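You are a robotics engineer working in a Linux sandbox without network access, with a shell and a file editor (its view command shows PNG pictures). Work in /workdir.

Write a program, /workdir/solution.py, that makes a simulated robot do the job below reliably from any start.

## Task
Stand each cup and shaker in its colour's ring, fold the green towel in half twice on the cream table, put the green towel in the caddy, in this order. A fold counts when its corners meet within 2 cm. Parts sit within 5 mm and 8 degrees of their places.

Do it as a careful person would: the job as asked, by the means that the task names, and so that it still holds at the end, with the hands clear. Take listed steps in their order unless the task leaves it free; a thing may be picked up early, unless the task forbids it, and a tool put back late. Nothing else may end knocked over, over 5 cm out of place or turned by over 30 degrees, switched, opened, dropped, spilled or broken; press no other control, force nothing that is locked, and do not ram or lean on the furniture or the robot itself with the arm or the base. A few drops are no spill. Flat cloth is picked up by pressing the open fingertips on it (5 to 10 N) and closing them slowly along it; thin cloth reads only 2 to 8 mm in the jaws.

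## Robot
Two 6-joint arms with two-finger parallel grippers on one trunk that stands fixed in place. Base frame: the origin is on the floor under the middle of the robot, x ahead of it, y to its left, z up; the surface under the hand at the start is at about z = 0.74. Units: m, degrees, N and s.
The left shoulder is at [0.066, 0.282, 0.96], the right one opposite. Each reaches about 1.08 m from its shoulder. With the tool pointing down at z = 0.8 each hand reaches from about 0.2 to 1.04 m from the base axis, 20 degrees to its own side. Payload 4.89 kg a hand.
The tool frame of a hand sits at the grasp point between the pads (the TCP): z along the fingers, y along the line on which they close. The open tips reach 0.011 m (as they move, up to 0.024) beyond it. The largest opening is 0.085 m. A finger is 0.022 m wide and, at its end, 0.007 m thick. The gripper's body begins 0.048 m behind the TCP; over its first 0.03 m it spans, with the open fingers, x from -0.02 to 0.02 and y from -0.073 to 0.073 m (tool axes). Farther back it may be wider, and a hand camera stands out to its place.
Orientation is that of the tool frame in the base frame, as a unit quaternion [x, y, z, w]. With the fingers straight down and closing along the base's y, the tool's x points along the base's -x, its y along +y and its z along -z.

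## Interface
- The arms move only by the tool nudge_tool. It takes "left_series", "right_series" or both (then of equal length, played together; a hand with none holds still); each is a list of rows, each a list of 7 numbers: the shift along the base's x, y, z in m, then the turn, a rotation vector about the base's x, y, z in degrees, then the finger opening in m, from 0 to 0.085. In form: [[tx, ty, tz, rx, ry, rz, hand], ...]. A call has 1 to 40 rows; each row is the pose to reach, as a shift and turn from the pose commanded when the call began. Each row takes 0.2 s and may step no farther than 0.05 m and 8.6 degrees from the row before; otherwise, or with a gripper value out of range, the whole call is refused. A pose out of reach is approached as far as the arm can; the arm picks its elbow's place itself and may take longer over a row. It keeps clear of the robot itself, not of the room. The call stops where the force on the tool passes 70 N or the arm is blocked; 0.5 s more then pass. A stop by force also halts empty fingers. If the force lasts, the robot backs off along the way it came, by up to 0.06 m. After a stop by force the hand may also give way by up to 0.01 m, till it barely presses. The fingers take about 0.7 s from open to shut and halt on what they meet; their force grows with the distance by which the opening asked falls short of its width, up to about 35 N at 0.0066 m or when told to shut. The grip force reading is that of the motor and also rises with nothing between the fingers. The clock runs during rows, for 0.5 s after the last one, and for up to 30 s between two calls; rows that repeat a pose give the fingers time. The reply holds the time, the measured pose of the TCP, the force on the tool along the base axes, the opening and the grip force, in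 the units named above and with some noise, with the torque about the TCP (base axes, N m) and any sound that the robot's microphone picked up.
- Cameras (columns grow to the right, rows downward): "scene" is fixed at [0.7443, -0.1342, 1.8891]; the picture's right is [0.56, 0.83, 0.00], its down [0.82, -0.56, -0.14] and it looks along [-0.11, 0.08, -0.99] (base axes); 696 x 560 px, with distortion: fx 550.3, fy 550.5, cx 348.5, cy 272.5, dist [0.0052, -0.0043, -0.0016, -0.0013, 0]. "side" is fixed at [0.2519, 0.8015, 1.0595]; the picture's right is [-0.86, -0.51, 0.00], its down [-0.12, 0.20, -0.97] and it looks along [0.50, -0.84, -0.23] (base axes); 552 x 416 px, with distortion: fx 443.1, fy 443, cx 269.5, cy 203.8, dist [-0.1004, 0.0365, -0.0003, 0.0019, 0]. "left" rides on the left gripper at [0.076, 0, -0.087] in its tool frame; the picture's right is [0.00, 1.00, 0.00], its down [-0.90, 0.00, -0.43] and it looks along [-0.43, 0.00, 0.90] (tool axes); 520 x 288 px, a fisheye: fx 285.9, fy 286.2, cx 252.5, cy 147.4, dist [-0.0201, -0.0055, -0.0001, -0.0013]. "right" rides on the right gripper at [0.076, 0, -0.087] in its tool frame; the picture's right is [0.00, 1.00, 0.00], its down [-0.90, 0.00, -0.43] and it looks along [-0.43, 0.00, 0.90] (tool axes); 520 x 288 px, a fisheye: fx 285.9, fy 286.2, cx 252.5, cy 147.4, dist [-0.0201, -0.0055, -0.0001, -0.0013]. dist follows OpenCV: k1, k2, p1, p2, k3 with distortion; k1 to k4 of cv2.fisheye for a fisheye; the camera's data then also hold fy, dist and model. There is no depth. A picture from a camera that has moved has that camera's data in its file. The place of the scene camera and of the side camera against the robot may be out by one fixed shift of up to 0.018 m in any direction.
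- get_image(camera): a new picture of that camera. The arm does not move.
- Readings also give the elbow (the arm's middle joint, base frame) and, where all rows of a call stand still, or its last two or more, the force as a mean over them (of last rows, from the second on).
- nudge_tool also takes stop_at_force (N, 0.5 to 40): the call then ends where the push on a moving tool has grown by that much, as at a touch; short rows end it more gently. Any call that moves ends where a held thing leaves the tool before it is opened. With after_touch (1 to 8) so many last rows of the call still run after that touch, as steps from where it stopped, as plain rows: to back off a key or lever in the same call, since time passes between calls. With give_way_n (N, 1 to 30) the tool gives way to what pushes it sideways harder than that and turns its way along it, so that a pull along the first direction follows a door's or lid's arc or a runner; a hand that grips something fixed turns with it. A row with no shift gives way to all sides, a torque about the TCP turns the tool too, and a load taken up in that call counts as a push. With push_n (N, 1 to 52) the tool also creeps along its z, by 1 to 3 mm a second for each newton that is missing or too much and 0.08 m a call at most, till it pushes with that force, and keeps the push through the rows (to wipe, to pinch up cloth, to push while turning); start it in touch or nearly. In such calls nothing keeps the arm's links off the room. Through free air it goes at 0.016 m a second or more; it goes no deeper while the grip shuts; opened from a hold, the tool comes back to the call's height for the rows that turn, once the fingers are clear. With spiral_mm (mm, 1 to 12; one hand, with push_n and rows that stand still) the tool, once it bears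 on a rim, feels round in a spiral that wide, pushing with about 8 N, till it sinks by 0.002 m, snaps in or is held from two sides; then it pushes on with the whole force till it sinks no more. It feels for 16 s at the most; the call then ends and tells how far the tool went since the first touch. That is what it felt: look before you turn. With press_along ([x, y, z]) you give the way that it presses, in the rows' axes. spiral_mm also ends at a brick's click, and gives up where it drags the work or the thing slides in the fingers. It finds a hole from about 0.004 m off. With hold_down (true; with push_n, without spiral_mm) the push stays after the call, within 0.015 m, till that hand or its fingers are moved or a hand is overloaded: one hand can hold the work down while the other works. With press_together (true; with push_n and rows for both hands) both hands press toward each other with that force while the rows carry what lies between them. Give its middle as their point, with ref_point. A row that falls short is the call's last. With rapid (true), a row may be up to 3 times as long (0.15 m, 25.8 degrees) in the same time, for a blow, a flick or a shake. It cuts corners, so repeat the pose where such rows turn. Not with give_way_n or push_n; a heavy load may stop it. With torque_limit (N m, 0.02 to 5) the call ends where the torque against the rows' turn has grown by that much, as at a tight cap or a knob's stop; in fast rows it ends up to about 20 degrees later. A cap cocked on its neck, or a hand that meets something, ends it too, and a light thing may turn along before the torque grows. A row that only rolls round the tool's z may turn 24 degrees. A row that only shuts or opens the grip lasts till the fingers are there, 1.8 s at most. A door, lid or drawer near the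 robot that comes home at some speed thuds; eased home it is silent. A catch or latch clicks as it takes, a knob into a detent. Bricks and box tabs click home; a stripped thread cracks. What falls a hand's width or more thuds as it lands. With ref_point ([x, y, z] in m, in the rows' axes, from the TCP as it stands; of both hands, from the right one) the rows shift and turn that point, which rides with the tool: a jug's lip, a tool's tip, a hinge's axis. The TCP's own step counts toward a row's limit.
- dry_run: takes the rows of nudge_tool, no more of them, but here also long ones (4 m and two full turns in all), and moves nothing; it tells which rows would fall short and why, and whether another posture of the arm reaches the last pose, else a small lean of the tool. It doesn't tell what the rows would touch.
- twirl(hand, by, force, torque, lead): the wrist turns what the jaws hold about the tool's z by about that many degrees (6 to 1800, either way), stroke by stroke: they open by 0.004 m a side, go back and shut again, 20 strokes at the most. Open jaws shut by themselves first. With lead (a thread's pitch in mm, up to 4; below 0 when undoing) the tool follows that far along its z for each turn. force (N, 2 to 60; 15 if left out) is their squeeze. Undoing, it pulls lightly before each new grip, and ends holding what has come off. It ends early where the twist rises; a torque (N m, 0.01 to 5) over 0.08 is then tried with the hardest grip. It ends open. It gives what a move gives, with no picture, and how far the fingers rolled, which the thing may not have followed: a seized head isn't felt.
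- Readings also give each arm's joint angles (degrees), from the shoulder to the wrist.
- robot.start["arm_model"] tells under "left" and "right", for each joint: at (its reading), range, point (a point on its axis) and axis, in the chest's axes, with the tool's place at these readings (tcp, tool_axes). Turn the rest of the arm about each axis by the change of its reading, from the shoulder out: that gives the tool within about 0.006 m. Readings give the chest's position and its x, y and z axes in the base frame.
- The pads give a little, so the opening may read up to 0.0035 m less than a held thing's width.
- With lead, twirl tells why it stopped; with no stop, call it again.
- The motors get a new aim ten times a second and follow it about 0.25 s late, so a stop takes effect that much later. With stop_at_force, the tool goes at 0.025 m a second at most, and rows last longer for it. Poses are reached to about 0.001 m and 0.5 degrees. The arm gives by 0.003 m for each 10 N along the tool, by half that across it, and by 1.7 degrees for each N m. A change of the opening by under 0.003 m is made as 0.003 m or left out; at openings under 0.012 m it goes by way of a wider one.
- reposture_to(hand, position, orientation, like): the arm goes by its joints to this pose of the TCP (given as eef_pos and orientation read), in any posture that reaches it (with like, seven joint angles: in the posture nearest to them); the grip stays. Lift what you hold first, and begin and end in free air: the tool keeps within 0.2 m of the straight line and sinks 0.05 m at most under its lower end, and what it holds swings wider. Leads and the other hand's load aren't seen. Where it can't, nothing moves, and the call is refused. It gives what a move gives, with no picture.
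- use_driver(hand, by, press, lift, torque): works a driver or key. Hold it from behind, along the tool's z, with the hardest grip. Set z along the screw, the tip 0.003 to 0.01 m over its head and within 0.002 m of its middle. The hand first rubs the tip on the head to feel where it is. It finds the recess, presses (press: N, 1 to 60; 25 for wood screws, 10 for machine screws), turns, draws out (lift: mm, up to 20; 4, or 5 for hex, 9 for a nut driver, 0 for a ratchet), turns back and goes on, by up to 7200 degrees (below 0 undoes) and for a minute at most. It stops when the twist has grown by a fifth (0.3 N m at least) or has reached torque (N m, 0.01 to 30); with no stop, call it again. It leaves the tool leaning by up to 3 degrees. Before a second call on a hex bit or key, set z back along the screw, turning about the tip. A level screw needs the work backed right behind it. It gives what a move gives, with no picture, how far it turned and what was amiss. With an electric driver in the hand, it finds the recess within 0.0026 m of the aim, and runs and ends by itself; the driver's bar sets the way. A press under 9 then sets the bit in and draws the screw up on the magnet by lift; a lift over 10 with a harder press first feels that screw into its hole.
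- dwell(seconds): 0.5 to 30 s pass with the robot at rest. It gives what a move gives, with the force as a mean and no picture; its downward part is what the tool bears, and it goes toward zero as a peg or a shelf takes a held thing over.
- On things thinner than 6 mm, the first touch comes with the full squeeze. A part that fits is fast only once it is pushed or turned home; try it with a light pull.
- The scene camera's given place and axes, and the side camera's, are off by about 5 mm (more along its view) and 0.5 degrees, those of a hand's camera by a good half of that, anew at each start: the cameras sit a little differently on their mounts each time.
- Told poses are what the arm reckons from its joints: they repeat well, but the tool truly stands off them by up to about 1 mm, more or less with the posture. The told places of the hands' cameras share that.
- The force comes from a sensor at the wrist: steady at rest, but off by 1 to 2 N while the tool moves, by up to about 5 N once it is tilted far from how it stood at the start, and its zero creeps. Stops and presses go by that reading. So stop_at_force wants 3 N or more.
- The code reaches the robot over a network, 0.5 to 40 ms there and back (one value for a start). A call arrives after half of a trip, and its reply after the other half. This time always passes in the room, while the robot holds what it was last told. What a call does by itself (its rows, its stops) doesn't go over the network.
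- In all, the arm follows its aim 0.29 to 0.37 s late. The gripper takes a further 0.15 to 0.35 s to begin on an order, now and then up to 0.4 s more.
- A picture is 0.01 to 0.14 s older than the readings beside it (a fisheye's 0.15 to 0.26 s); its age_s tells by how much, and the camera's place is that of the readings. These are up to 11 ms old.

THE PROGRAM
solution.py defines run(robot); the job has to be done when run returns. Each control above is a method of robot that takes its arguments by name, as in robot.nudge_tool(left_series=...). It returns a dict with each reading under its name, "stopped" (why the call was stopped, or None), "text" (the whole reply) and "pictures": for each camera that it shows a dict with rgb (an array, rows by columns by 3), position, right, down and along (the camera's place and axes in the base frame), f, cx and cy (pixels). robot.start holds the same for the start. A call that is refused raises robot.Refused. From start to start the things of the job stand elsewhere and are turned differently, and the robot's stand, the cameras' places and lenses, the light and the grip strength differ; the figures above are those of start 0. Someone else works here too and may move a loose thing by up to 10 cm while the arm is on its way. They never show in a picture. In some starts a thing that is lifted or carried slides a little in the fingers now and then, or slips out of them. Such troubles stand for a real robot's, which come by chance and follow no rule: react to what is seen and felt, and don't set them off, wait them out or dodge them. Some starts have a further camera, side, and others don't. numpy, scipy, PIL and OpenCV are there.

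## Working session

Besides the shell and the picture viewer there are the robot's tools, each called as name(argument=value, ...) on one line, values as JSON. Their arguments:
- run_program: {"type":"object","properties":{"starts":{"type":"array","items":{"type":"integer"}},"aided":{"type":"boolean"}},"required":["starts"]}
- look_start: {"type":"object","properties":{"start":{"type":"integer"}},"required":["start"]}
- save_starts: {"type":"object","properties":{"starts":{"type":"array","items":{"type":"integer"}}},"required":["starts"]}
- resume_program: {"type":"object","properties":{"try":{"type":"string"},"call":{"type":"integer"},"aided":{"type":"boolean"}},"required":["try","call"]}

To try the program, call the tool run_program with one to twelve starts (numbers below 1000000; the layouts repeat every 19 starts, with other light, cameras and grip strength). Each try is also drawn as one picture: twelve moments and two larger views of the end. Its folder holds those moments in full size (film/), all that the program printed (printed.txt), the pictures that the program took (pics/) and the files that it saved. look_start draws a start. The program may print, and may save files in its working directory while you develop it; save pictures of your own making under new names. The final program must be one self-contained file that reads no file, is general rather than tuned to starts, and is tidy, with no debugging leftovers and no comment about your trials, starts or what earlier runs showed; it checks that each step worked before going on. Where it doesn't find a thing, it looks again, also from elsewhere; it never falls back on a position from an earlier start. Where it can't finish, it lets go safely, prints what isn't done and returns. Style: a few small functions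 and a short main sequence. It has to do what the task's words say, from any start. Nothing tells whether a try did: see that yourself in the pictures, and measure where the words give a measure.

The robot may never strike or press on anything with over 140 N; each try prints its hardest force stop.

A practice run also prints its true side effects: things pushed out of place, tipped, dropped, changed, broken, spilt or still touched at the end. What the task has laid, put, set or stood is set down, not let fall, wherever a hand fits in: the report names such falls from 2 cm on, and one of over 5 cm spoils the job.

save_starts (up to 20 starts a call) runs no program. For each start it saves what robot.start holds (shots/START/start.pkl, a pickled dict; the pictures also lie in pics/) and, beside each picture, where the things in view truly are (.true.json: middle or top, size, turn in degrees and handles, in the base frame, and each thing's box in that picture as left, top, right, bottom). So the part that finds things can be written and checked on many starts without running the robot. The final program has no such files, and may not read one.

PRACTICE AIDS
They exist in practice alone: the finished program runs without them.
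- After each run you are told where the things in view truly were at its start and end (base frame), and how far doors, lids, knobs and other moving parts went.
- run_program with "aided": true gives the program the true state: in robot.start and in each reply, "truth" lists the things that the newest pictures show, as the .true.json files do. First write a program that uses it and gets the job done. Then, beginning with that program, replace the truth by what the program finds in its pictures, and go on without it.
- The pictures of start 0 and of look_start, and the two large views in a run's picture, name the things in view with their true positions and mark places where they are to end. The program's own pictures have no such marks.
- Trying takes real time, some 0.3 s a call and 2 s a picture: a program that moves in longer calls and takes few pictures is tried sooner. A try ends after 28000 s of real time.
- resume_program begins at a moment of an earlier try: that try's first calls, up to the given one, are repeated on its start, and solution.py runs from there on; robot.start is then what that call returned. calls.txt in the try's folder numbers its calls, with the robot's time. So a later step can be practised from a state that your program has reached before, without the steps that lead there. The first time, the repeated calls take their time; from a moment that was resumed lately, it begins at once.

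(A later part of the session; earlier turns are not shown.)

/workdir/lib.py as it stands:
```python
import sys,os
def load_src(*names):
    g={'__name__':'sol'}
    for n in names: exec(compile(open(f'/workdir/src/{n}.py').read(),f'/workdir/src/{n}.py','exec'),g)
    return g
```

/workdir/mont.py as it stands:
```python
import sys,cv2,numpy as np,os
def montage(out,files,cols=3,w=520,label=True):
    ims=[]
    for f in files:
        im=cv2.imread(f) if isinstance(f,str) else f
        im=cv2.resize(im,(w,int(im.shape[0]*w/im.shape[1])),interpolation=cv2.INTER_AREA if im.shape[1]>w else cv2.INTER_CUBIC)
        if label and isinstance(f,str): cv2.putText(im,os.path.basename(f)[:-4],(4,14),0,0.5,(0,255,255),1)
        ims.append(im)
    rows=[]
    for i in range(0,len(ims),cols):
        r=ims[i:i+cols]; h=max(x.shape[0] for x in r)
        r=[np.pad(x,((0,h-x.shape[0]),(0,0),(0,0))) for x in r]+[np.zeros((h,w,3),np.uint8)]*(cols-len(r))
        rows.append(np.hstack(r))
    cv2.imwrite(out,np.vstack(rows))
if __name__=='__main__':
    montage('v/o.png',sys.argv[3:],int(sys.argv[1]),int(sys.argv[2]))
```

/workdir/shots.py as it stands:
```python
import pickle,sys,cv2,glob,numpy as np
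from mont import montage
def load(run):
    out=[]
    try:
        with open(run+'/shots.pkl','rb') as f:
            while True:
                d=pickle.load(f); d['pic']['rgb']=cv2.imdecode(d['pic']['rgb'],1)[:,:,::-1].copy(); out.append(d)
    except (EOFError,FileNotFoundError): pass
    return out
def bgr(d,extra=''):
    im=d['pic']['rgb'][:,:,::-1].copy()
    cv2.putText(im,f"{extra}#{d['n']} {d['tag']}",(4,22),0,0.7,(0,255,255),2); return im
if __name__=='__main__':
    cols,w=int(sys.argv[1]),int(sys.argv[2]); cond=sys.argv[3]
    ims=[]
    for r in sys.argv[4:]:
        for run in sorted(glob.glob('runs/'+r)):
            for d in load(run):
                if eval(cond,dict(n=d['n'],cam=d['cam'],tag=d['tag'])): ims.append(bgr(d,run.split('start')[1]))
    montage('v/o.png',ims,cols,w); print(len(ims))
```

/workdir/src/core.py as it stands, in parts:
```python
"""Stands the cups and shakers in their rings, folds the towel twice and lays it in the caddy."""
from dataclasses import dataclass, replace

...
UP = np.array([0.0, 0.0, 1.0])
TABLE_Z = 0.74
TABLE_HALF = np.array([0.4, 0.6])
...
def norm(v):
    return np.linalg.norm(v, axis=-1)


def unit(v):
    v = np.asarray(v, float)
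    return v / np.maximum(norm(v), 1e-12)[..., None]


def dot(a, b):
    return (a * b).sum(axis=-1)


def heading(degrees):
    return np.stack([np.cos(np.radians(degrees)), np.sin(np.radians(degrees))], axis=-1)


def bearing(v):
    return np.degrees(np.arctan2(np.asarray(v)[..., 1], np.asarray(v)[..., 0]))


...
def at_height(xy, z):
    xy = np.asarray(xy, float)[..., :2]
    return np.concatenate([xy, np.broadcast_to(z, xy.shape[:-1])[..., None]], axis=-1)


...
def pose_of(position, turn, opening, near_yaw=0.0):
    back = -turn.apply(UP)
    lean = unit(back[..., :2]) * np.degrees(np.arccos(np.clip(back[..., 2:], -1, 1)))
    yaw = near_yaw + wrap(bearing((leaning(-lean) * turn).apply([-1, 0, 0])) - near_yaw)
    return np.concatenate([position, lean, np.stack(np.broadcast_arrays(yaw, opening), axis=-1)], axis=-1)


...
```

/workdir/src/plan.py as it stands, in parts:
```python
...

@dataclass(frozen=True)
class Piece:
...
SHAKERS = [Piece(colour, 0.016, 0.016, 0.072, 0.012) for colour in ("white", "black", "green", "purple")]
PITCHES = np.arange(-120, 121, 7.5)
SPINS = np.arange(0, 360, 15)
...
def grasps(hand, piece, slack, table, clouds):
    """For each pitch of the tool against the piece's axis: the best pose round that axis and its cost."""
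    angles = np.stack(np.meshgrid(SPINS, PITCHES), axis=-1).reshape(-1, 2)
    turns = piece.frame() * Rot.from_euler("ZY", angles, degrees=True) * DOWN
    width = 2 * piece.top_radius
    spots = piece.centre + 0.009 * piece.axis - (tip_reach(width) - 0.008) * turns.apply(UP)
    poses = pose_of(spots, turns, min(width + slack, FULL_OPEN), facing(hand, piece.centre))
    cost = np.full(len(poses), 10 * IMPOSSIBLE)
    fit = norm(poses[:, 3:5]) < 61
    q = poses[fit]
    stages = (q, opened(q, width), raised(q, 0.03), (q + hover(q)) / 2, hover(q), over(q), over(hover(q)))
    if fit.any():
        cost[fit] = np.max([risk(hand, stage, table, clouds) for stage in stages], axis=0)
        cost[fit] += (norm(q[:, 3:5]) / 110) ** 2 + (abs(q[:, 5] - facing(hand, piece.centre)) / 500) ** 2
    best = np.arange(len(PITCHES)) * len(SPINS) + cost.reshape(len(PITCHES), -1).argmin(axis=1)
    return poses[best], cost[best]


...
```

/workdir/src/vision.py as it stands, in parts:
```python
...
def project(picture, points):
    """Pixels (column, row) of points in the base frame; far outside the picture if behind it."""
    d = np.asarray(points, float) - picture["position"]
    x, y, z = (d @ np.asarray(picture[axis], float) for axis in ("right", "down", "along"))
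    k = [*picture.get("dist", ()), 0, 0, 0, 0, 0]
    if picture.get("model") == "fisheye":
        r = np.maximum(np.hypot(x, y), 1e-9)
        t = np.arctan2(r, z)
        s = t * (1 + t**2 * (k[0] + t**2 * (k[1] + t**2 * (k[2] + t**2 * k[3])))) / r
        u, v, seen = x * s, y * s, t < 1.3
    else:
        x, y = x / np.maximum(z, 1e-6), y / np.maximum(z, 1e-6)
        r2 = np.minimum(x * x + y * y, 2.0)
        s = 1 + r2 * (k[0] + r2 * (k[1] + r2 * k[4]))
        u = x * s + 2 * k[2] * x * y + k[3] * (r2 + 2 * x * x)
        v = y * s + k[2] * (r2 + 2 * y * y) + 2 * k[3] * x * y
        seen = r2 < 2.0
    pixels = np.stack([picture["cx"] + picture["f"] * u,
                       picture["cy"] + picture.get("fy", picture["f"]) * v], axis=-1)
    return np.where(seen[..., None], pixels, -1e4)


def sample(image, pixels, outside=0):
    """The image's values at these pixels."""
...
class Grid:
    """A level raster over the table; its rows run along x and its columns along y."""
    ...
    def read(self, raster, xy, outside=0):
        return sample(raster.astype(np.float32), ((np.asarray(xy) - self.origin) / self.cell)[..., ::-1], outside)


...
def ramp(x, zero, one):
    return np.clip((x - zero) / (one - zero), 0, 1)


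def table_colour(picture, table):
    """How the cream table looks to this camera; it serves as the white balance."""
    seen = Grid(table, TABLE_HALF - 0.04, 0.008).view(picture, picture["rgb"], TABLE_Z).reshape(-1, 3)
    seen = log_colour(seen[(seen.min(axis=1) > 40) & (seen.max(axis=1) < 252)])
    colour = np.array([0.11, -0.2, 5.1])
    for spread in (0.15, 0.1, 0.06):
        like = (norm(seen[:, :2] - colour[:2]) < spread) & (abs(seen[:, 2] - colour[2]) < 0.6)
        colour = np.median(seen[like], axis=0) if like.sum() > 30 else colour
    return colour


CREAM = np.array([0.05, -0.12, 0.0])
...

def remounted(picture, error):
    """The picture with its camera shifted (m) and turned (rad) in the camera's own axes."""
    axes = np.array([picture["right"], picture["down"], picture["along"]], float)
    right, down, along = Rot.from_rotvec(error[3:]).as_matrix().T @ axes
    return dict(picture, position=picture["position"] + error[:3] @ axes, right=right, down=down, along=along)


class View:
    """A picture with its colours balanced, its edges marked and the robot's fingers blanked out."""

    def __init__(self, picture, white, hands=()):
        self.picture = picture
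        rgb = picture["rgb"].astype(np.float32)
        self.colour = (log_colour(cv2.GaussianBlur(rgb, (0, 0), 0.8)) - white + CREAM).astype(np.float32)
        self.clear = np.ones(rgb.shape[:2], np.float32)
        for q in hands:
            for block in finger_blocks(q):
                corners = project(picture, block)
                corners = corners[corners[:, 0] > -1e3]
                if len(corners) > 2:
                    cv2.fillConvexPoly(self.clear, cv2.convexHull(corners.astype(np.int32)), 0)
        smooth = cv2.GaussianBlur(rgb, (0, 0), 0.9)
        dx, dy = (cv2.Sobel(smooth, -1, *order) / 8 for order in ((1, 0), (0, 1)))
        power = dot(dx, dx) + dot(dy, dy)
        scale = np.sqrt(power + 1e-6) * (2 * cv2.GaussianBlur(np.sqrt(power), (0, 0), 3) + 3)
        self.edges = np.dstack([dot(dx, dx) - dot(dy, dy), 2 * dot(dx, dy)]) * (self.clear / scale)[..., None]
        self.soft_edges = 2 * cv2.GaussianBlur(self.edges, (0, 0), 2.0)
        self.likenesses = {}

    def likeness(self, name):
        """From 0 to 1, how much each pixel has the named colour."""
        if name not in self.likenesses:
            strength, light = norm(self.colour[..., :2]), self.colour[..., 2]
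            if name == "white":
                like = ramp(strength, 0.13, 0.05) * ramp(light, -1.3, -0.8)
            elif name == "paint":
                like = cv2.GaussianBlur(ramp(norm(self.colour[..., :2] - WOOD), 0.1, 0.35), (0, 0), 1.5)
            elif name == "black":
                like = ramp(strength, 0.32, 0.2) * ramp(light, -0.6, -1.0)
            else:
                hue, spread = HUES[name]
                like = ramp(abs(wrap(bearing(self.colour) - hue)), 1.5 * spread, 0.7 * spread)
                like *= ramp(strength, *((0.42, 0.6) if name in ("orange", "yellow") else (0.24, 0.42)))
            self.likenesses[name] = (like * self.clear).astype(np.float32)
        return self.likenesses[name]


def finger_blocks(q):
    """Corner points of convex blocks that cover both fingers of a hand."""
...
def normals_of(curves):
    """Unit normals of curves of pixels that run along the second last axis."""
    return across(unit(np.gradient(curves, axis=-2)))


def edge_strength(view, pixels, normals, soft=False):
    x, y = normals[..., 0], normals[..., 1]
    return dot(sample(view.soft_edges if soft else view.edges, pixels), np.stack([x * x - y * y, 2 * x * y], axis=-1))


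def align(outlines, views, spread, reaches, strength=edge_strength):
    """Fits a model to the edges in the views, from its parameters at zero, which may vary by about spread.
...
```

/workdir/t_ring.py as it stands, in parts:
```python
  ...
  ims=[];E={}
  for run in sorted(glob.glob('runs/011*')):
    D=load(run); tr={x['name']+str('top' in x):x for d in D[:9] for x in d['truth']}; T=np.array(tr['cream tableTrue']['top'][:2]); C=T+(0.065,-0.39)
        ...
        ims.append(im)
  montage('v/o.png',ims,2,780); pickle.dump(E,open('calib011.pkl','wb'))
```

View /workdir/v/o.png

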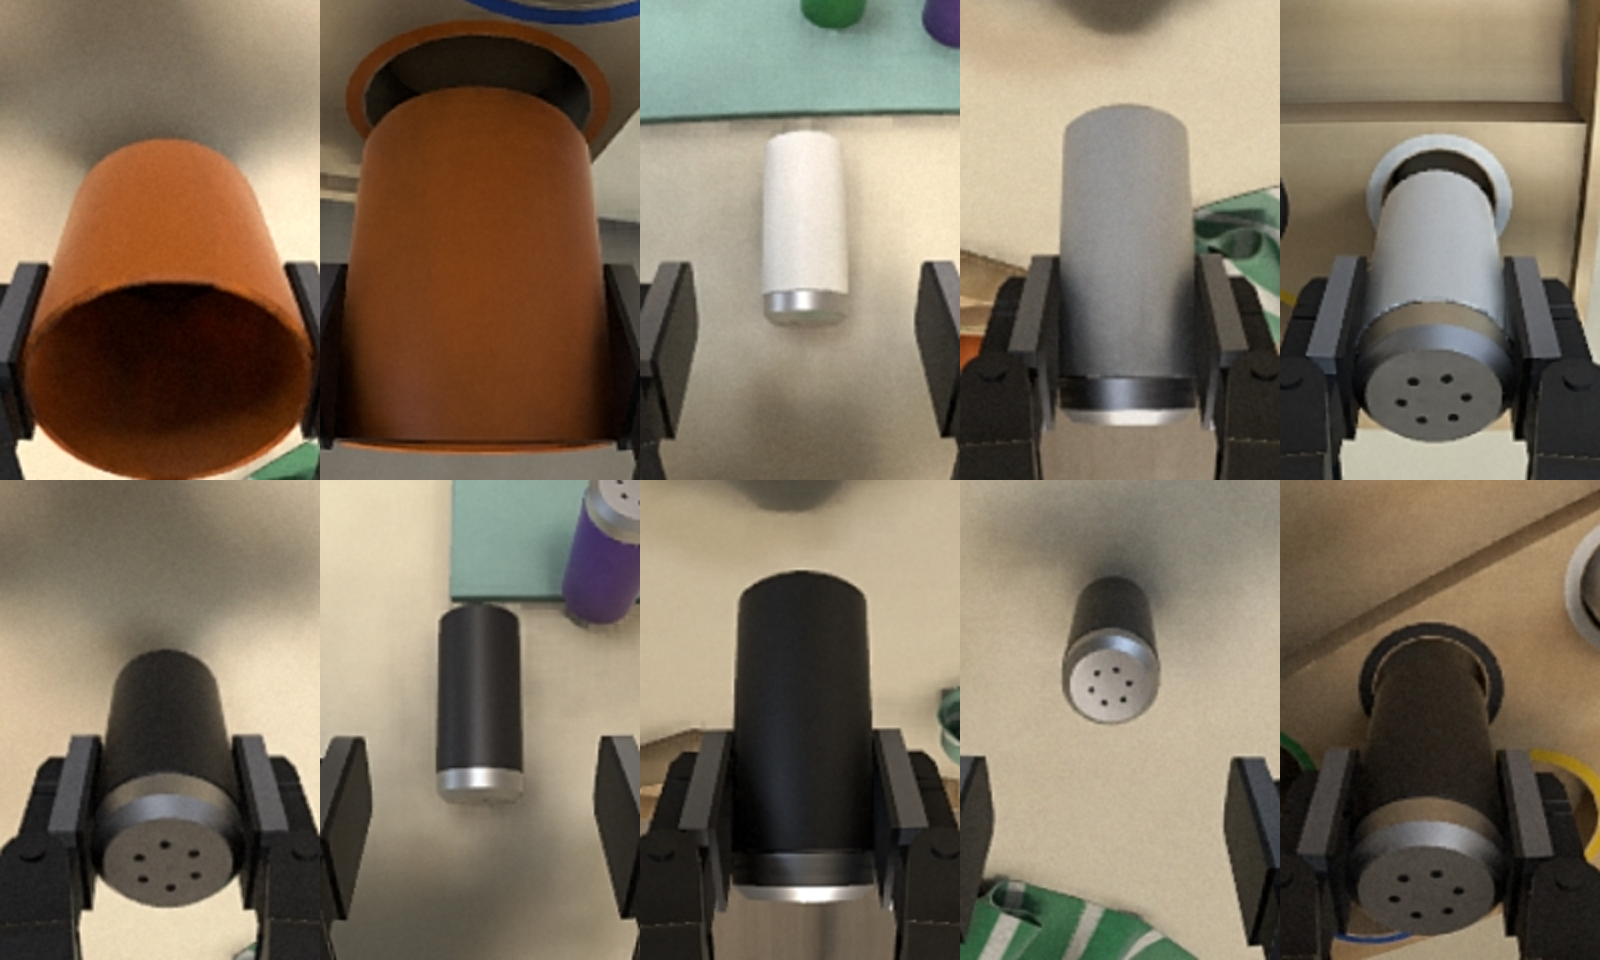

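```bash
cd /workdir && python3 - <<'E'
s=open('src/plan.py').read()
a=s.index("@dataclass"); b=s.index("PITCHES =")
open('src/plan.py','w').write(s[:a]+s[b:].replace("2 * piece.top_radius","2 * piece.radius"))
E
cat > src/pieces.py <<'E'


# ---------------------------------------------------------------- cups and shakers

PROFILES = {"cup": np.array([[-0.035, 0.024], [0.035, 0.0283]]),
            "shaker": np.array([[-0.036, 0.0158], [0.024, 0.016], [0.032, 0.016], [0.036, 0.0125]])}


@dataclass(frozen=True, eq=False)
class Piece:
    """A cup or shaker with its axis from foot to top; centre and axis may be arrays of guesses."""
    colour: str
    kind: str
    centre: np.ndarray = None
    axis: np.ndarray = None

    @property
    def name(self):
        return f"{self.colour} {self.kind}"

    @property
    def profile(self):
        """Its circles: how far along the axis from the centre, and their radii."""
        return PROFILES[self.kind]

    @property
    def radius(self):
        return self.profile[:, 1].max()

    @property
    def tilt(self):
        return np.degrees(np.arccos(np.clip(self.axis[2], -1, 1)))

    def resting(self, xy, axis=UP, floor=TABLE_Z):
        """The piece with that axis and its lowest point on the floor."""
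        along, radius = self.profile.T
        drop = (norm(axis[..., None, :2]) * radius - axis[..., 2:] * along).max(axis=-1)
        return replace(self, centre=at_height(xy, floor + drop), axis=axis)

    def lying(self, direction):
        """Its axis when it lies on its side."""
        rise, widening = self.profile[1] - self.profile[0]
        return unit(at_height(heading(direction), widening / rise))

    def frame(self):
        side = unit(np.cross(UP, self.axis) + (0, 1e-6, 0))
        return Rot.from_matrix(np.column_stack([np.cross(side, self.axis), side, self.axis]))

    def moved(self, shift, turn=(0.0, 0.0, 0.0)):
        return replace(self, centre=self.centre + shift, axis=Rot.from_rotvec(turn).apply(self.axis))

    def cloud(self):
        along, angle = np.meshgrid(np.linspace(*self.profile[[0, -1], 0], 12), np.arange(0, 360, 15))
        rings = np.interp(along, *self.profile.T)[..., None] * heading(angle)
        return self.centre + self.frame().apply(at_height(rings, along).reshape(-1, 3))

    def seen_from(self, view):
        """The camera's height along the axis and distance from it, and the axes toward and across it."""
        to_camera = view.picture["position"] - self.centre
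        height = dot(to_camera, self.axis)[..., None]
        out = to_camera - height * self.axis
        return height, norm(out)[..., None] + 1e-6, unit(out), np.cross(self.axis, unit(out))

    def pixels(self, view, local):
        """Pixels of points given as (toward the camera, across, along the axis)."""
        axes = np.stack([*self.seen_from(view)[2:], self.axis], axis=-2)
        return project(view.picture, self.centre[..., None, None, :] + local @ axes[..., None, :, :])

    def outlines(self, view, count=28):
        """Its circles and its two sides as curves of pixels, and which of their points face the camera."""
        height, distance = self.seen_from(view)[:2]
        along, radius = self.profile.T
        around = heading((np.arange(count) + 0.5) * 360 / count)
        limit = (radius[:-1] + (height - along[:-1]) * np.diff(radius) / np.diff(along)) / distance
        limits = np.concatenate([np.where(height < along[0], -2, 2), limit, np.where(height > along[-1], -2, 2)], axis=-1)
        circles = at_height(radius[:, None, None] * around, along[:, None])
        t = np.linspace(0.05, 0.95, count)
        turn = heading(np.degrees(np.arccos(np.clip(limit[..., :1], -1, 1))) * [-1, 1])[..., None, :]
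        sides = at_height(np.interp(t, (0, 1), radius[:2])[:, None] * turn, np.interp(t, (0, 1), along[:2]))
        curves = np.concatenate([np.broadcast_to(circles, sides.shape[:-3] + circles.shape), sides], axis=-3)
        shown = around[:, 0] > np.minimum(limits[..., :-1], limits[..., 1:])[..., None]
        has_sides = np.broadcast_to(abs(limit[..., :1, None]) < 0.8, sides.shape[:-1])
        return self.pixels(view, curves), np.concatenate([shown, has_sides], axis=-2)

    def colour_match(self, views):
        """From 0 to 1, how well the colours inside its outline agree with the views."""
        along, side = np.meshgrid(np.linspace(-0.028, 0.028, 6), np.array([-0.6, 0, 0.6]) * self.profile[0, 1])
        body = cap = (0, 0)
        for view in views:
            height, distance = (v[..., None] for v in self.seen_from(view)[:2])
            pixels = self.pixels(view, np.stack([0 * along, side, along], axis=-1))
            surface = along + (height - along) * np.minimum(self.radius / distance, 1)
            capped = (surface > self.profile[1, 0]) & (self.kind == "shaker")
            clear, like = sample(view.clear, pixels), sample(view.likeness(self.colour), pixels)
            metal = np.maximum(sample(view.likeness("white"), pixels), 0.6 * (1 - like))
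            body = np.add(body, [(like * ~capped).sum(axis=(-1, -2)), (clear * ~capped).sum(axis=(-1, -2))][:])
            cap = np.add(cap, [(metal * clear * capped).sum(axis=(-1, -2)), (clear * capped).sum(axis=(-1, -2))])
        return body[0] / (body[1] + 2) * (0.5 + 0.5 * (cap[0] + 1) / (cap[1] + 1))

    def edge_match(self, views, soft=False):
        """About 0 to 1, how well its outline follows edges in the views."""
        total = count = 0
        for view in views:
            curves, shown = self.outlines(view, 14 if soft else 28)
            shown = shown * sample(view.clear, curves)
            total = total + (edge_strength(view, curves, normals_of(curves), soft) * shown).sum(axis=(-1, -2))
            count = count + shown.sum(axis=(-1, -2))
        return total / (count + 10)

    def match(self, views, soft=False):
        return self.edge_match(views, soft) * np.sqrt(0.02 + self.colour_match(views))

    def fitted(self, views, shift, turn, reaches=(6, 4, 2, 2)):
        """The piece moved onto the edges in the views, by about these rows of shifts and turns."""
        def place(x):
            return self.moved(x[:len(shift)] @ shift, x[len(shift):] @ turn)
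        return place(align(lambda x, view: place(x).outlines(view), views, np.ones(len(shift) + len(turn)), reaches)[0])


PIECES = ([Piece(colour, "cup") for colour in ("red", "yellow", "blue", "orange")]
          + [Piece(colour, "shaker") for colour in ("purple", "green", "black", "white")])


def colour_spots(colour, views, table, count=6):
    """Places on the table where that colour stands out."""
    grid = Grid(table, TABLE_HALF, 0.005)
    like, clear = (sum(grid.view(view.picture, image(view), TABLE_Z + 0.028) for view in views)
                   for image in (lambda view: view.likeness(colour), lambda view: view.clear))
    like = like / (clear + 0.3)
    blob = ndimage.gaussian_filter(like, 2.5) - 0.7 * ndimage.gaussian_filter(like, 7)
    peaks = (blob == ndimage.maximum_filter(blob, 9)) & (blob > max(0.04, 0.3 * blob.max()))
    return grid.xy[peaks][np.argsort(-blob[peaks])[:count]]


def find_piece(piece, views, spots, others=()):
    """The pose near one of these spots that fits the views best, and how well it fits."""
    tilted = unit(at_height(heading(np.arange(0, 360, 45)), 3.7))
    axes = np.vstack([UP, -UP, tilted, piece.lying(np.arange(0, 360, 15))])
    offsets = Grid((0, 0), 0.021, 0.006).xy.reshape(-1, 2)
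    found = [(0.0, None)]
    for spot in spots:
        a, o, floor = (v.ravel() for v in np.meshgrid(range(len(axes)), range(len(offsets)), (0.003, 0.028)))
        guess = piece.resting(spot + offsets[o], axes[a], TABLE_Z + floor)
        best = np.argsort(-guess.colour_match(views) - (a == 0))[:900]
        guess = replace(guess, centre=guess.centre[best], axis=guess.axis[best])
        score = guess.match(views, soft=True)
        for _ in range(3):
            i = np.argmax(score)
            found.append((score[i], replace(guess, centre=guess.centre[i], axis=guess.axis[i])))
            score[(guess.axis @ guess.axis[i] > 0.9) & (norm(guess.centre - guess.centre[i]) < 0.012)] = -1
    rough = [p for _, p in sorted(found[1:], key=lambda f: -f[0])[:8]]
    fits = [p.fitted(views, 0.006 * np.eye(3), 0.15 * np.eye(3)) for p in rough]
    fits = [p for p in fits if all(norm(p.centre - other.centre) > 0.025 for other in others)]
    return max([(0.0, None)] + [(p.match(views), p) for p in fits], key=lambda f: f[0])[::-1]
E
python3 - <<'E'
s=open('/workdir/src/pieces.py').read()
s=s.replace("""        body = cap = (0, 0)
""","""        sums = 0
""").replace("""            body = np.add(body, [(like * ~capped).sum(axis=(-1, -2)), (clear * ~capped).sum(axis=(-1, -2))][:])
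            cap = np.add(cap, [(metal * clear * capped).sum(axis=(-1, -2)), (clear * capped).sum(axis=(-1, -2))])
        return body[0] / (body[1] + 2) * (0.5 + 0.5 * (cap[0] + 1) / (cap[1] + 1))
""","""            sums = sums + np.sum([like * ~capped, clear * ~capped, metal * clear * capped, clear * capped], axis=(-1, -2))
        return sums[0] / (sums[1] + 2) * (0.5 + 0.5 * (sums[2] + 1) / (sums[3] + 1))
""")
open('/workdir/src/pieces.py','w').write(s)
E
cat > tu.py <<'E'
import numpy as np,cv2,pickle,glob,time,sys
from lib import load_src
from shots import load
from mont import montage
import os
globals().update({k:v for k,v in load_src(*os.environ.get('SRC','core vision pieces').split()).items() if k!='__name__'})
np.set_printoptions(precision=1,suppress=True,linewidth=220)
NAMES = {'red cup': 'red picnic cup', 'yellow cup': 'yellow picnic cup', 'blue cup': 'blue picnic cup', 'orange cup': 'orange picnic cup',
         'white shaker': 'salt shaker', 'black shaker': 'pepper shaker', 'green shaker': 'herb shaker', 'purple shaker': 'spice shaker'}
def q_of(d,h): r=d['read']; return pose_of(np.array(r[h+'_eef_pos']),Rot.from_quat(r[h+'_orientation']),min(r[h+'_width'],0.085))
def truth(D): return {x['name']+(' top' if 'top' in x and x['name']=='caddy' else ''):x for d in D for x in d['truth'] or []}
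def draw(v,pieces,k=1.5):
    im=cv2.resize(v.picture['rgb'][:,:,::-1],None,fx=k,fy=k)
    for p in pieces:
        if p is None: continue
        c,s=p.outlines(v)
        for x in c[s]: cv2.circle(im,tuple(np.round((x+.5)*k-.5).astype(int).tolist()),0,(255,0,255),-1)
    return im
E
cat > t_dims.py <<'E'
from tu import *
import tu
E=pickle.load(open('calib011.pkl','rb'))
base={k:v.copy() for k,v in PROFILES.items()}
for run in sorted(glob.glob('runs/011*'))[2:]:
    D=load(run); T=np.array(truth(D[:9])['cream table']['top'][:2]); w=table_colour(D[1]['pic'],T)
    for p in PIECES:
        ds=[d for d in D if d['cam']=='right' and d['tag']==p.name+' hover']
        if not ds or NAMES[p.name] not in truth(ds) or truth(ds)[NAMES[p.name]]['tilt']>2: continue
        d=ds[0]; v=View(remounted(d['pic'],E[run]),w,[q_of(d,'right')]); c=np.array(truth(ds)[NAMES[p.name]]['centre']); c[2]=0.74-base[p.kind][0,0]
        n=len(base[p.kind])
        def o(x,v):
            PROFILES[p.kind]=base[p.kind]+x[2:].reshape(2,n).T
            return replace(p,centre=c+[x[0],x[1],0],axis=UP).outlines(v,60)
        x,qq=align(o,[v],[0.003]*2+[1e-5]+[0.001]*(n-2)+[1e-5]+[0.002]*n,(6,4,3,2,2)); print(run[-2:],p.name,x*1e3,round(qq,2))
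E
python3 t_dims.py
```

```text
22 orange cup [ 1.   1.3  0.  -0.   1.9  0. ] 0.97
22 black shaker [ 1.   1.   0.   1.1 -0.6 -0.  -0.2 -0.2  0.6 -0.1] 0.92
22 white shaker [ 0.9  1.6  0.   0.   1.1 -0.  -0.7 -0.2 -0.3 -0.2] 0.81
25 orange cup [-1.4 -0.8  0.  -0.   0.9  0. ] 0.95
25 black shaker [ 0.6 -1.  -0.   0.7 -1.2  0.   0.1  0.2 -0.   0.8] 0.89
25 white shaker [ 0.4 -0.9 -0.  -0.8 -0.6  0.   0.3 -0.3 -0.2  0.8] 0.86
30 orange cup [ 0.8  1.3  0.  -0.   1.8  0.3] 0.94
30 black shaker [ 0.4  1.   0.   1.4 -1.8 -0.  -0.4 -0.1  0.5 -0.2] 0.91
30 white shaker [ 0.5  1.   0.   0.2  0.5 -0.  -0.4 -0.3 -0.3 -0.2] 0.9
32 orange cup [-0.3 -0.7  0.  -0.   1.9  0.3] 0.93
32 black shaker [ 0.3 -0.1 -0.   0.7 -1.1  0.   0.2  0.2  0.   0.8] 0.89
32 white shaker [ 0.5 -0.3 -0.  -0.2 -0.8  0.   0.3  0.1 -0.1  0.8] 0.89
34 orange cup [ 1.1  0.8  0.  -0.   0.8  0.1] 0.95
34 white shaker [ 1.7  1.6  0.   0.3 -0.8  0.   0.6  0.2 -0.2  0.7] 0.8
35 orange cup [-0.7  0.3  0.  -0.   2.4  0.1] 0.84
35 black shaker [-1.8 -0.1 -0.   1.7  2.1 -0.  -0.3 -0.  -3.6  0. ] 0.93
35 white shaker [-1.8 -0.7 -0.   0.1  1.2 -0.  -3.  -0.1 -0.3 -0.3] 0.75
```

```bash
cd /workdir && sed -i 's/\[\[-0.035, 0.024\], \[0.035, 0.0283\]\]/[[-0.035, 0.0256], [0.035, 0.0284]]/; s/\[\[-0.036, 0.0158\], \[0.024, 0.016\], \[0.032, 0.016\], \[0.036, 0.0125\]\]/[[-0.036, 0.016], [0.0245, 0.016], [0.0315, 0.016], [0.036, 0.013]]/' src/pieces.py && cat > t_find.py <<'E'
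from tu import *
ims=[]
for run in sorted(glob.glob('runs/'+sys.argv[1])):
    D=load(run); tr=truth(D[:8]); T=np.array(tr['cream table']['top'][:2])
    L=[d for d in D if d['tag']=='survey' and d['cam']=='left'][:3]; w=table_colour(L[0]['pic'],T)
    V=[View(d['pic'],w,[q_of(d,'left')]) for d in L]; got=[]; t0=time.time(); out=[]
    for p in PIECES:
        f,sc=find_piece(p,V,colour_spots(p.colour,V,T),got); x=tr[NAMES[p.name]]
        if f is None: out.append(p.colour+' NONE'); continue
        got.append(f); e=norm(f.centre-x['centre'])*1e3
        out.append('%s %.2f e%.0f t%.0f/%d%s'%(p.colour[:3],sc,e,f.tilt,x['tilt'],'!!' if e>6 or abs(f.tilt-x['tilt'])>6 else ''))
    print(run[-2:],' | '.join(out),'%.0fs'%(time.time()-t0))
    ims.append(draw(V[0],got,1.5))
montage('v/o.png',ims,2,780)
E
python3 t_find.py '011*'
```

```text
19 red 0.54 e8 t178/0!! | yel 0.49 e9 t178/0!! | blu 0.67 e8 t17/14!! | ora 0.47 e11 t178/0!! | pur 0.35 e7 t1/0!! | gre 0.35 e220 t101/0!! | bla 0.45 e9 t1/0!! | whi 0.45 e7 t88/90!! 4s
21 red 0.55 e5 t2/0 | yel 0.45 e6 t178/0!! | blu 0.55 e7 t3/0!! | ora 0.46 e5 t3/0 | pur 0.38 e8 t2/0!! | gre 0.30 e347 t97/0!! | bla 0.44 e6 t1/0!! | whi 0.33 e13 t177/0!! 4s
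22 red 0.74 e15 t19/16!! | yel 0.66 e16 t21/17!! | blu 0.75 e17 t3/0!! | ora 0.48 e17 t3/0!! | pur 0.61 e17 t87/90!! | gre 0.44 e16 t88/90!! | bla 0.56 e17 t1/0!! | whi 0.20 e347 t91/0!! 4s
25 red 0.64 e3 t2/0 | yel 0.52 e3 t178/0!! | blu 0.60 e3 t2/0 | ora 0.48 e4 t177/0!! | pur 0.46 e4 t0/0 | gre 0.38 e228 t68/0!! | bla 0.57 e5 t180/0!! | whi 0.30 e105 t179/0!! 3s
30 red 0.65 e2 t176/0!! | yel 0.55 e1 t177/0!! | blu 0.67 e1 t2/0 | ora 0.46 e2 t179/0!! | pur 0.18 e9 t16/0!! | gre 0.44 e291 t108/0!! | bla 0.55 e2 t0/0 | whi 0.42 e5 t88/90 4s
32 red 0.60 e7 t3/0!! | yel 0.66 e9 t20/17!! | blu 0.73 e7 t3/0!! | ora 0.50 e5 t178/0!! | pur 0.42 e10 t1/0!! | gre 0.35 e352 t107/0!! | bla 0.60 e12 t89/90!! | whi 0.38 e70 t180/0!! 3s
34 red 0.59 e6 t178/0!! | yel 0.52 e7 t179/0!! | blu 0.63 e5 t176/0!! | ora 0.49 e6 t178/0!! | pur 0.60 e5 t89/90 | gre 0.37 e295 t92/0!! | bla 0.66 e4 t94/90 | whi 0.24 e4 t177/0!! 3s
35 red 0.62 e4 t1/0 | yel 0.58 e3 t178/0!! | blu 0.61 e2 t3/0 | ora 0.50 e3 t180/0!! | pur 0.31 e4 t0/0 | gre 0.37 e212 t94/0!! | bla 0.60 e2 t0/0 | whi 0.44 e74 t179/0!! 3s
```

View /workdir/v/o.png

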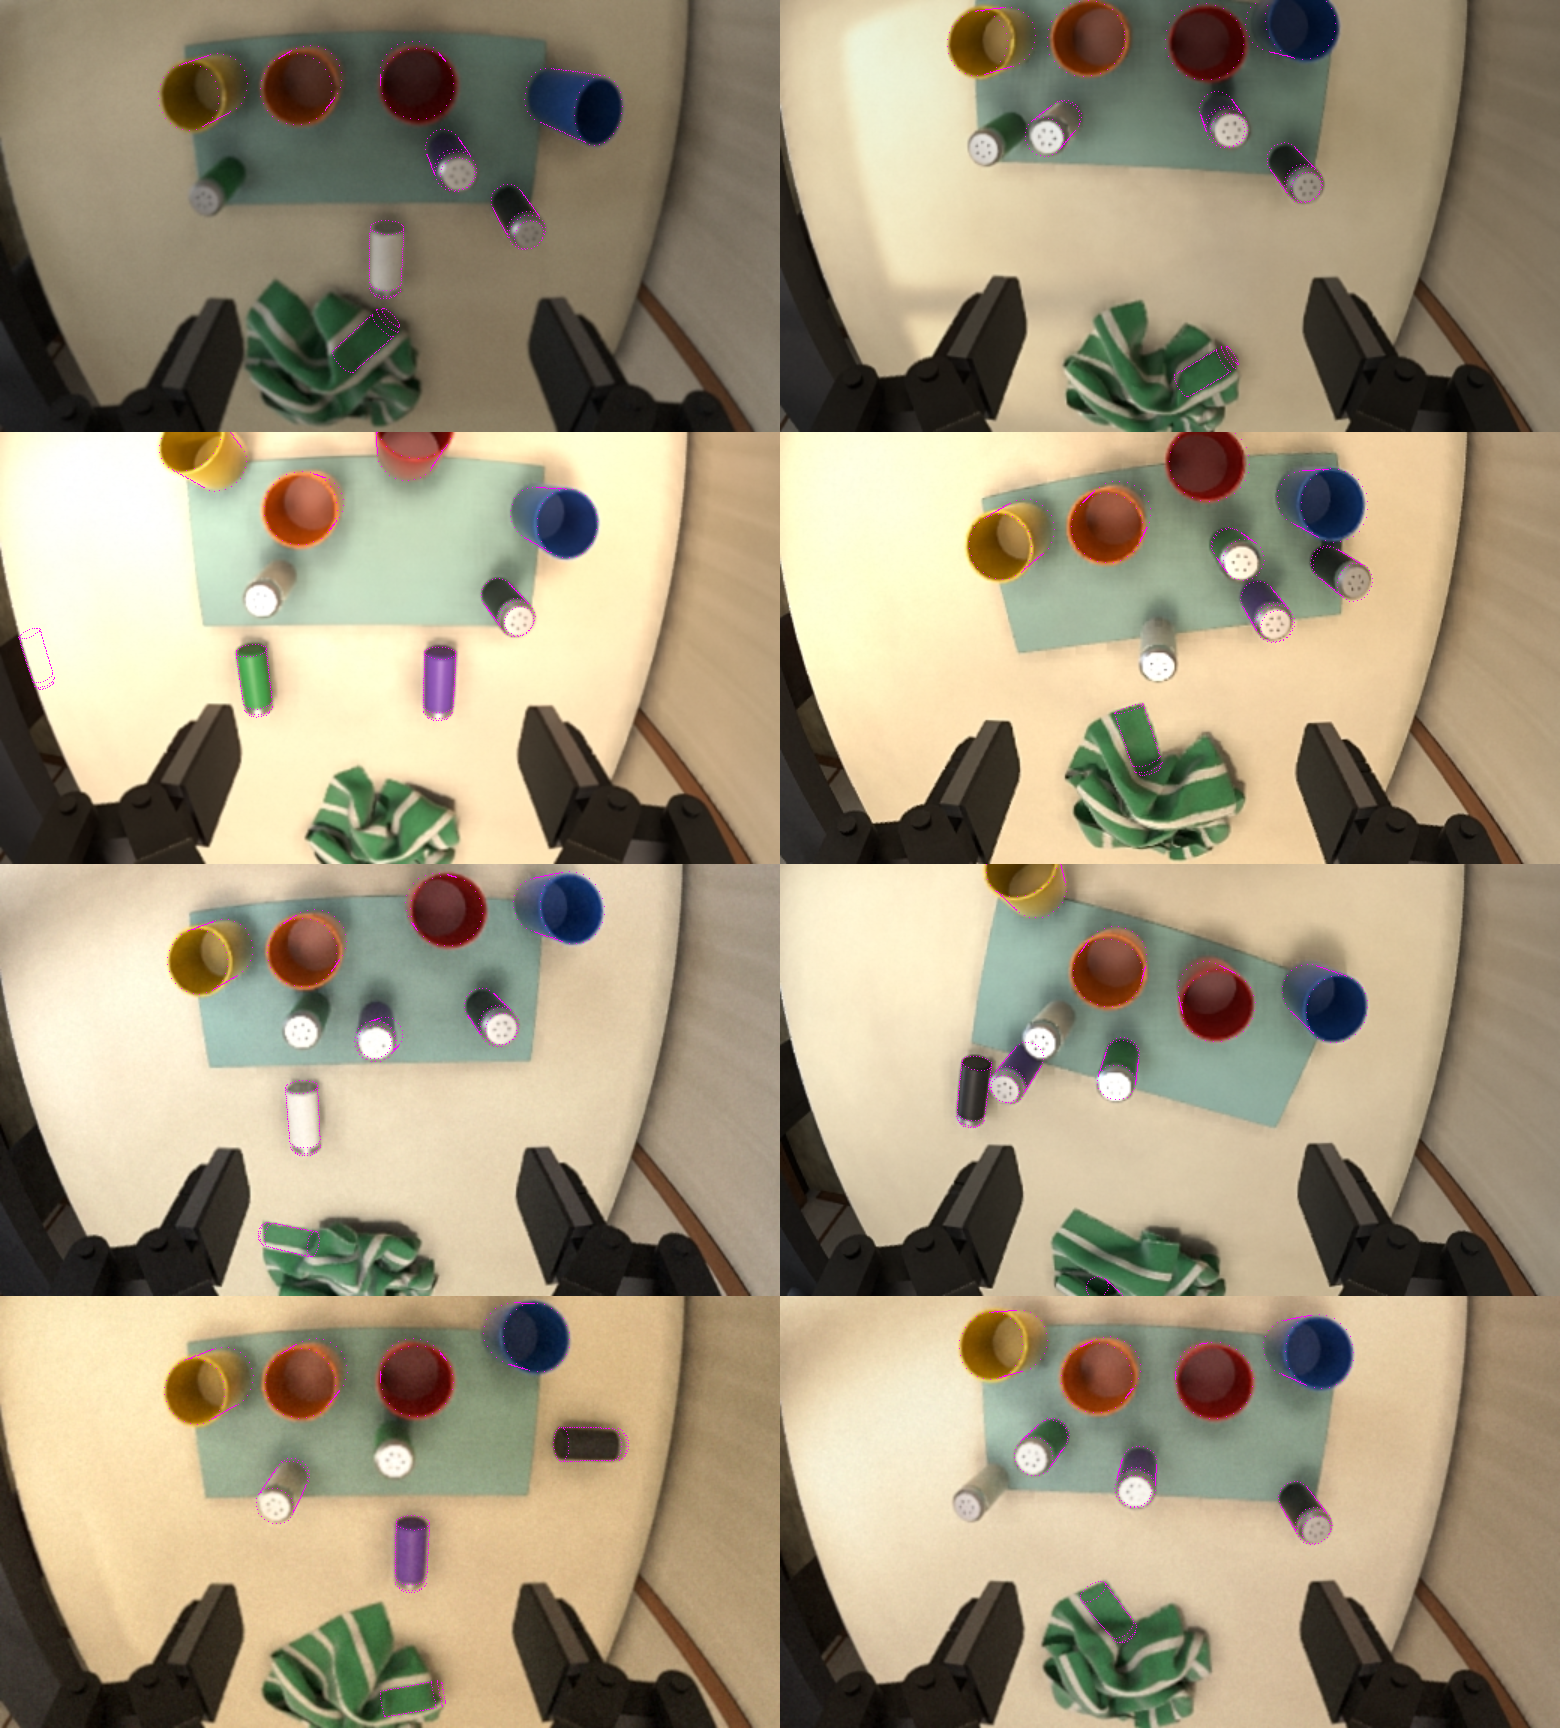

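```bash
cd /workdir && python3 - <<'E'
s=open('src/pieces.py').read()
s=s[:s.index("def colour_spots")]
s=s.replace('''    def lying(self, direction):''','''    def settled(self):
        """The fitted pose made upright or level, and set on the table, where it nearly is."""
        axis = UP if self.tilt < 6 else self.lying(bearing(self.axis)) if abs(self.tilt - 89) < 7 else self.axis
        floor = self.centre[2] - self.resting(self.centre, axis, 0.0).centre[2]
        return self.resting(self.centre, axis, floor if floor > TABLE_Z + 0.004 else TABLE_Z)

    def lying(self, direction):''')
s+='''def overhead(grid, views, image, z):
    """The mean over the views of image(view), as seen from above at height z."""
    total, clear = (sum(grid.view(view.picture, f(view), z) for view in views) for f in (image, lambda view: view.clear))
    return total / (clear + 0.1)


def disc(radius):
    return cv2.getStructuringElement(cv2.MORPH_ELLIPSE, (2 * round(radius) + 1,) * 2)


def towel_mask(grid, views, z=TABLE_Z):
    """Where the towel is: the largest green patch, with its stripes filled in."""
    green = (overhead(grid, views, lambda view: view.likeness("green") * view.clear, z) > 0.4).astype(np.uint8)
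    labels, count = ndimage.label(cv2.morphologyEx(green, cv2.MORPH_CLOSE, disc(0.012 / grid.cell)))
    areas = np.bincount(labels.ravel(), minlength=2)[1:] * grid.cell ** 2
    return ndimage.binary_fill_holes(labels == np.argmax(areas) + 1) & (areas.max() > 0.008)


def likely_spots(colour, views, grid, area, count):
    """Places within the area where that colour stands out, or for white anything with an outline."""
    if colour == "white":
        like = overhead(grid, views, lambda view: norm(view.edges) * view.clear, TABLE_Z + 0.028)
    else:
        like = overhead(grid, views, lambda view: view.likeness(colour) * view.clear, TABLE_Z + 0.028)
    blob = (ndimage.gaussian_filter(like, 2.5) - 0.6 * ndimage.gaussian_filter(like, 7)) * area
    peaks = (blob == ndimage.maximum_filter(blob, 7)) & (blob > max(0.02, 0.25 * blob.max()))
    return list(grid.xy[peaks][np.argsort(-blob[peaks])[:count]])


def rough_poses(piece, views, spot):
    """The best few of many standing, leaning and lying poses near that spot, with their scores."""
    axes = np.vstack([UP, unit(at_height(heading(np.arange(0, 360, 45)), 3.7)), piece.lying(np.arange(0, 360, 15))])
    offsets = Grid((0, 0), 0.021, 0.006).xy.reshape(-1, 2)
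    a, o, floor = (v.ravel() for v in np.meshgrid(range(len(axes)), range(len(offsets)), (0.003, 0.028)))
    guess = piece.resting(spot + offsets[o], axes[a], TABLE_Z + floor)
    likely = np.argsort(-guess.colour_match(views) - (a == 0) + 10 * floor)[:2400 if piece.colour == "white" else 900]
    guess = replace(guess, centre=guess.centre[likely], axis=guess.axis[likely])
    score = guess.match(views, soft=True)
    for _ in range(3):
        i = np.argmax(score)
        yield score[i], replace(guess, centre=guess.centre[i], axis=guess.axis[i])
        score[(guess.axis @ guess.axis[i] > 0.9) & (norm(guess.centre - guess.centre[i]) < 0.012)] = -1


def find_piece(piece, views, grid, others=()):
    """The pose of the piece on that grid that fits the views best, and how well it fits."""
    views = [view.without([other.cloud() for other in others]) for view in views]
    towel = towel_mask(grid, views, TABLE_Z + 0.015)
    spots = (likely_spots(piece.colour, views, grid, ~towel, 10 if piece.colour == "white" else 4)
             + likely_spots(piece.colour, views, grid, towel, 3))

    def doubted(score, p):
        crowded = any(norm(p.centre - other.centre) < 0.028 for other in others)
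        on_towel = p.colour in ("green", "white", "black") and grid.read(towel, p.centre[:2]) > 0.5
        return score * (0.0 if crowded else 0.65 if on_towel else 1.0)

    rough = sorted((found for spot in spots for found in rough_poses(piece, views, spot)), key=lambda f: -doubted(*f))
    fits = [p.fitted(views, 0.005 * np.eye(3), 0.12 * np.eye(3)) for _, p in rough[:8]]
    score, best = max([(0.0, None)] + [(doubted(p.match(views), p), p) for p in fits], key=lambda f: f[0])
    return best and best.settled(), score


MOUNT_SPREAD = [0.003] * 3 + [0.005] * 3


def mount_from_pieces(pieces, views):
    """How the hand's camera must sit on its mount for all views to show the pieces standing on the table."""
    pieces = [p.resting(p.centre, p.axis, TABLE_Z + 0.005) for p in pieces]

    def outlines(x, view):
        view = view.remounted(x[:6])
        drawn = [p.moved(*own).outlines(view) for p, own in zip(pieces, x[6:].reshape(-1, 2, 3))]
        return [np.concatenate(part) for part in zip(*drawn)]

    spread = MOUNT_SPREAD + [0.005, 0.005, 0.002, 0.05, 0.05, 0.05] * len(pieces)
    return align(outlines, views, spread, (8, 6, 4, 3, 2))[0][:6]
'''
open('src/pieces.py','w').write(s)
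s=open('src/vision.py').read()
a=s.index("def remounted"); b=s.index("class View")
s=s[:a]+s[b:]
a=s.index("        for q in hands:"); b=s.index("        smooth = ")
s=s[:a]+"        self.clear = self.without([block for q in hands for block in finger_blocks(q)]).clear\n"+s[b:]
s=s.replace('''    def likeness(self, name):''','''    def without(self, blocks):
        """The view with these convex blocks of points blanked out."""
        view = copy(self)
        view.clear = self.clear.copy()
        for block in blocks:
            pixels = project(self.picture, block)
            if (pixels[:, 0] > -1e3).sum() > 2:
                outline = cv2.convexHull(np.round(pixels[pixels[:, 0] > -1e3]).astype(np.int32))
                cv2.fillConvexPoly(view.clear, outline, 0)
                cv2.polylines(view.clear, [outline], True, 0, 4)
        return view

    def remounted(self, error):
        """The view with its camera shifted (m) and turned (rad) in the camera's own axes."""
        axes = np.array([self.picture[axis] for axis in ("right", "down", "along")], float)
        right, down, along = Rot.from_rotvec(error[3:]).as_matrix().T @ axes
        view = copy(self)
        view.picture = dict(self.picture, position=self.picture["position"] + error[:3] @ axes,
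                            right=right, down=down, along=along)
        return view

    def likeness(self, name):''')
s=s.replace("self.likenesses[name] = (like * self.clear).astype(np.float32)","self.likenesses[name] = like.astype(np.float32)")
s=s.replace('''            if name == "white":
                like = ramp(strength, 0.13, 0.05) * ramp(light, -1.3, -0.8)
''','''            if name == "white":
                like = ramp(norm(self.colour[..., :2] - CREAM[:2] / 2), 0.28, 0.14) * ramp(light, -1.4, -0.9)
''')
open('src/vision.py','w').write(s)
s=open('src/pieces.py').read()
s=s.replace("""            clear, like = sample(view.clear, pixels), sample(view.likeness(self.colour), pixels)
""","""            clear, like = sample(view.clear, pixels), sample(view.likeness(self.colour), pixels)
""").replace("np.sum([like * ~capped, clear * ~capped,","np.sum([like * clear * ~capped, clear * ~capped,")
open('src/pieces.py','w').write(s)
s=open('src/core.py').read()
s=s.replace("from dataclasses","from copy import copy\nfrom dataclasses")
open('src/core.py','w').write(s)
E
cat > t_find.py <<'E'
from tu import *
ims=[]
for run in sorted(glob.glob('runs/'+sys.argv[1])):
    D=load(run); tr=truth(D[:8]); T=np.array(tr['cream table']['top'][:2])
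    L=[d for d in D if d['tag']=='survey' and d['cam']=='left'][:3]; w=table_colour(L[0]['pic'],T)
    V=[View(d['pic'],w,[q_of(d,'left')]) for d in L]; got=[]; t0=time.time(); out=[]; G=Grid(T,TABLE_HALF,0.005)
    m=mount_from_pieces([find_piece(p,V,G)[0] for p in PIECES[:4]],V); V=[v.remounted(m) for v in V]
    for p in PIECES:
        f,sc=find_piece(p,V,G,got); x=tr[NAMES[p.name]]
        if f is None: out.append(p.colour+' NONE'); continue
        got.append(f); e=norm(f.centre-x['centre'])*1e3
        out.append('%s %.2f e%.0f t%.0f/%d%s'%(p.colour[:3],sc,e,f.tilt,x['tilt'],'!!' if e>6 or abs(f.tilt-x['tilt'])>6 else ''))
    print(run[-2:],m*1e3,' | '.join(out),'%.0fs'%(time.time()-t0))
    ims.append(draw(V[0],got,1.5))
montage('v/o.png',ims,2,780)
E
python3 t_find.py '011*'
```

```text
19 [ 0.3 -3.  -7.4 -2.  -3.3 -1.6] red 0.59 e1 t0/0 | yel 0.50 e8 t0/0!! | blu 0.73 e5 t18/14 | ora 0.45 e5 t0/0 | pur 0.42 e3 t0/0 | gre 0.39 e6 t0/0!! | bla 0.49 e5 t0/0 | whi 0.31 e654 t90/90!! 8s
21 [-1.9  2.4 -7.4  1.1 -1.3 -0.9] red 0.63 e3 t0/0 | yel 0.52 e9 t0/0!! | blu 0.67 e6 t0/0 | ora 0.50 e2 t0/0 | pur 0.47 e9 t0/0!! | gre 0.51 e4 t0/0 | bla 0.35 e640 t90/0!! | whi 0.41 e704 t90/0!! 8s
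22 [ 0.1  4.3 -8.5 -5.7 -0.2 -0.2] red 0.77 e2 t19/16 | yel 0.67 e3 t21/17 | blu 0.76 e4 t0/0 | ora 0.48 e2 t0/0 | pur 0.68 e4 t90/90 | gre 0.54 e3 t90/90 | bla 0.61 e4 t0/0 | whi 0.32 e444 t90/0!! 8s
25 [ 0.7 -1.5 -5.8 -1.9  2.3  1.3] red 0.73 e2 t0/0 | yel 0.53 e6 t0/0!! | blu 0.70 e3 t0/0 | ora 0.52 e8 t0/0!! | pur 0.51 e4 t0/0 | gre 0.53 e4 t0/0 | bla 0.63 e4 t0/0 | whi 0.44 e353 t9/0!! 7s
30 [-1.1  0.4 -9.7 -0.1  0.2  0.1] red 0.74 e3 t0/0 | yel 0.54 e9 t0/0!! | blu 0.75 e5 t0/0 | ora 0.45 e9 t0/0!! | pur 0.25 e9 t13/0!! | gre 0.28 e298 t106/0!! | bla 0.59 e5 t0/0 | whi 0.38 e417 t0/90!! 8s
32 [-0.3  1.1 -6.9 -5.1  3.   1.8] red 0.61 e2 t0/0 | yel 0.67 e5 t20/17 | blu 0.74 e2 t0/0 | ora 0.49 e5 t0/0 | pur 0.47 e5 t0/0 | gre 0.22 e242 t78/0!! | bla 0.62 e5 t90/90 | whi 0.45 e462 t0/0!! 8s
34 [  0.5  -0.9 -11.   -0.    1.3   0.6] red 0.58 e5 t0/0 | yel 0.50 e5 t0/0 | blu 0.67 e5 t0/0 | ora 0.46 e9 t0/0!! | pur 0.61 e3 t90/90 | gre 0.39 e4 t0/0 | bla 0.75 e7 t90/90!! | whi 0.44 e450 t0/0!! 7s
35 [-0.4  0.1 -7.7  0.1 -0.3  0.1] red 0.67 e3 t0/0 | yel 0.56 e9 t0/0!! | blu 0.70 e3 t0/0 | ora 0.49 e8 t0/0!! | pur 0.33 e8 t0/0!! | gre 0.60 e9 t0/0!! | bla 0.65 e4 t0/0 | whi 0.35 e690 t90/0!! 7s
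```

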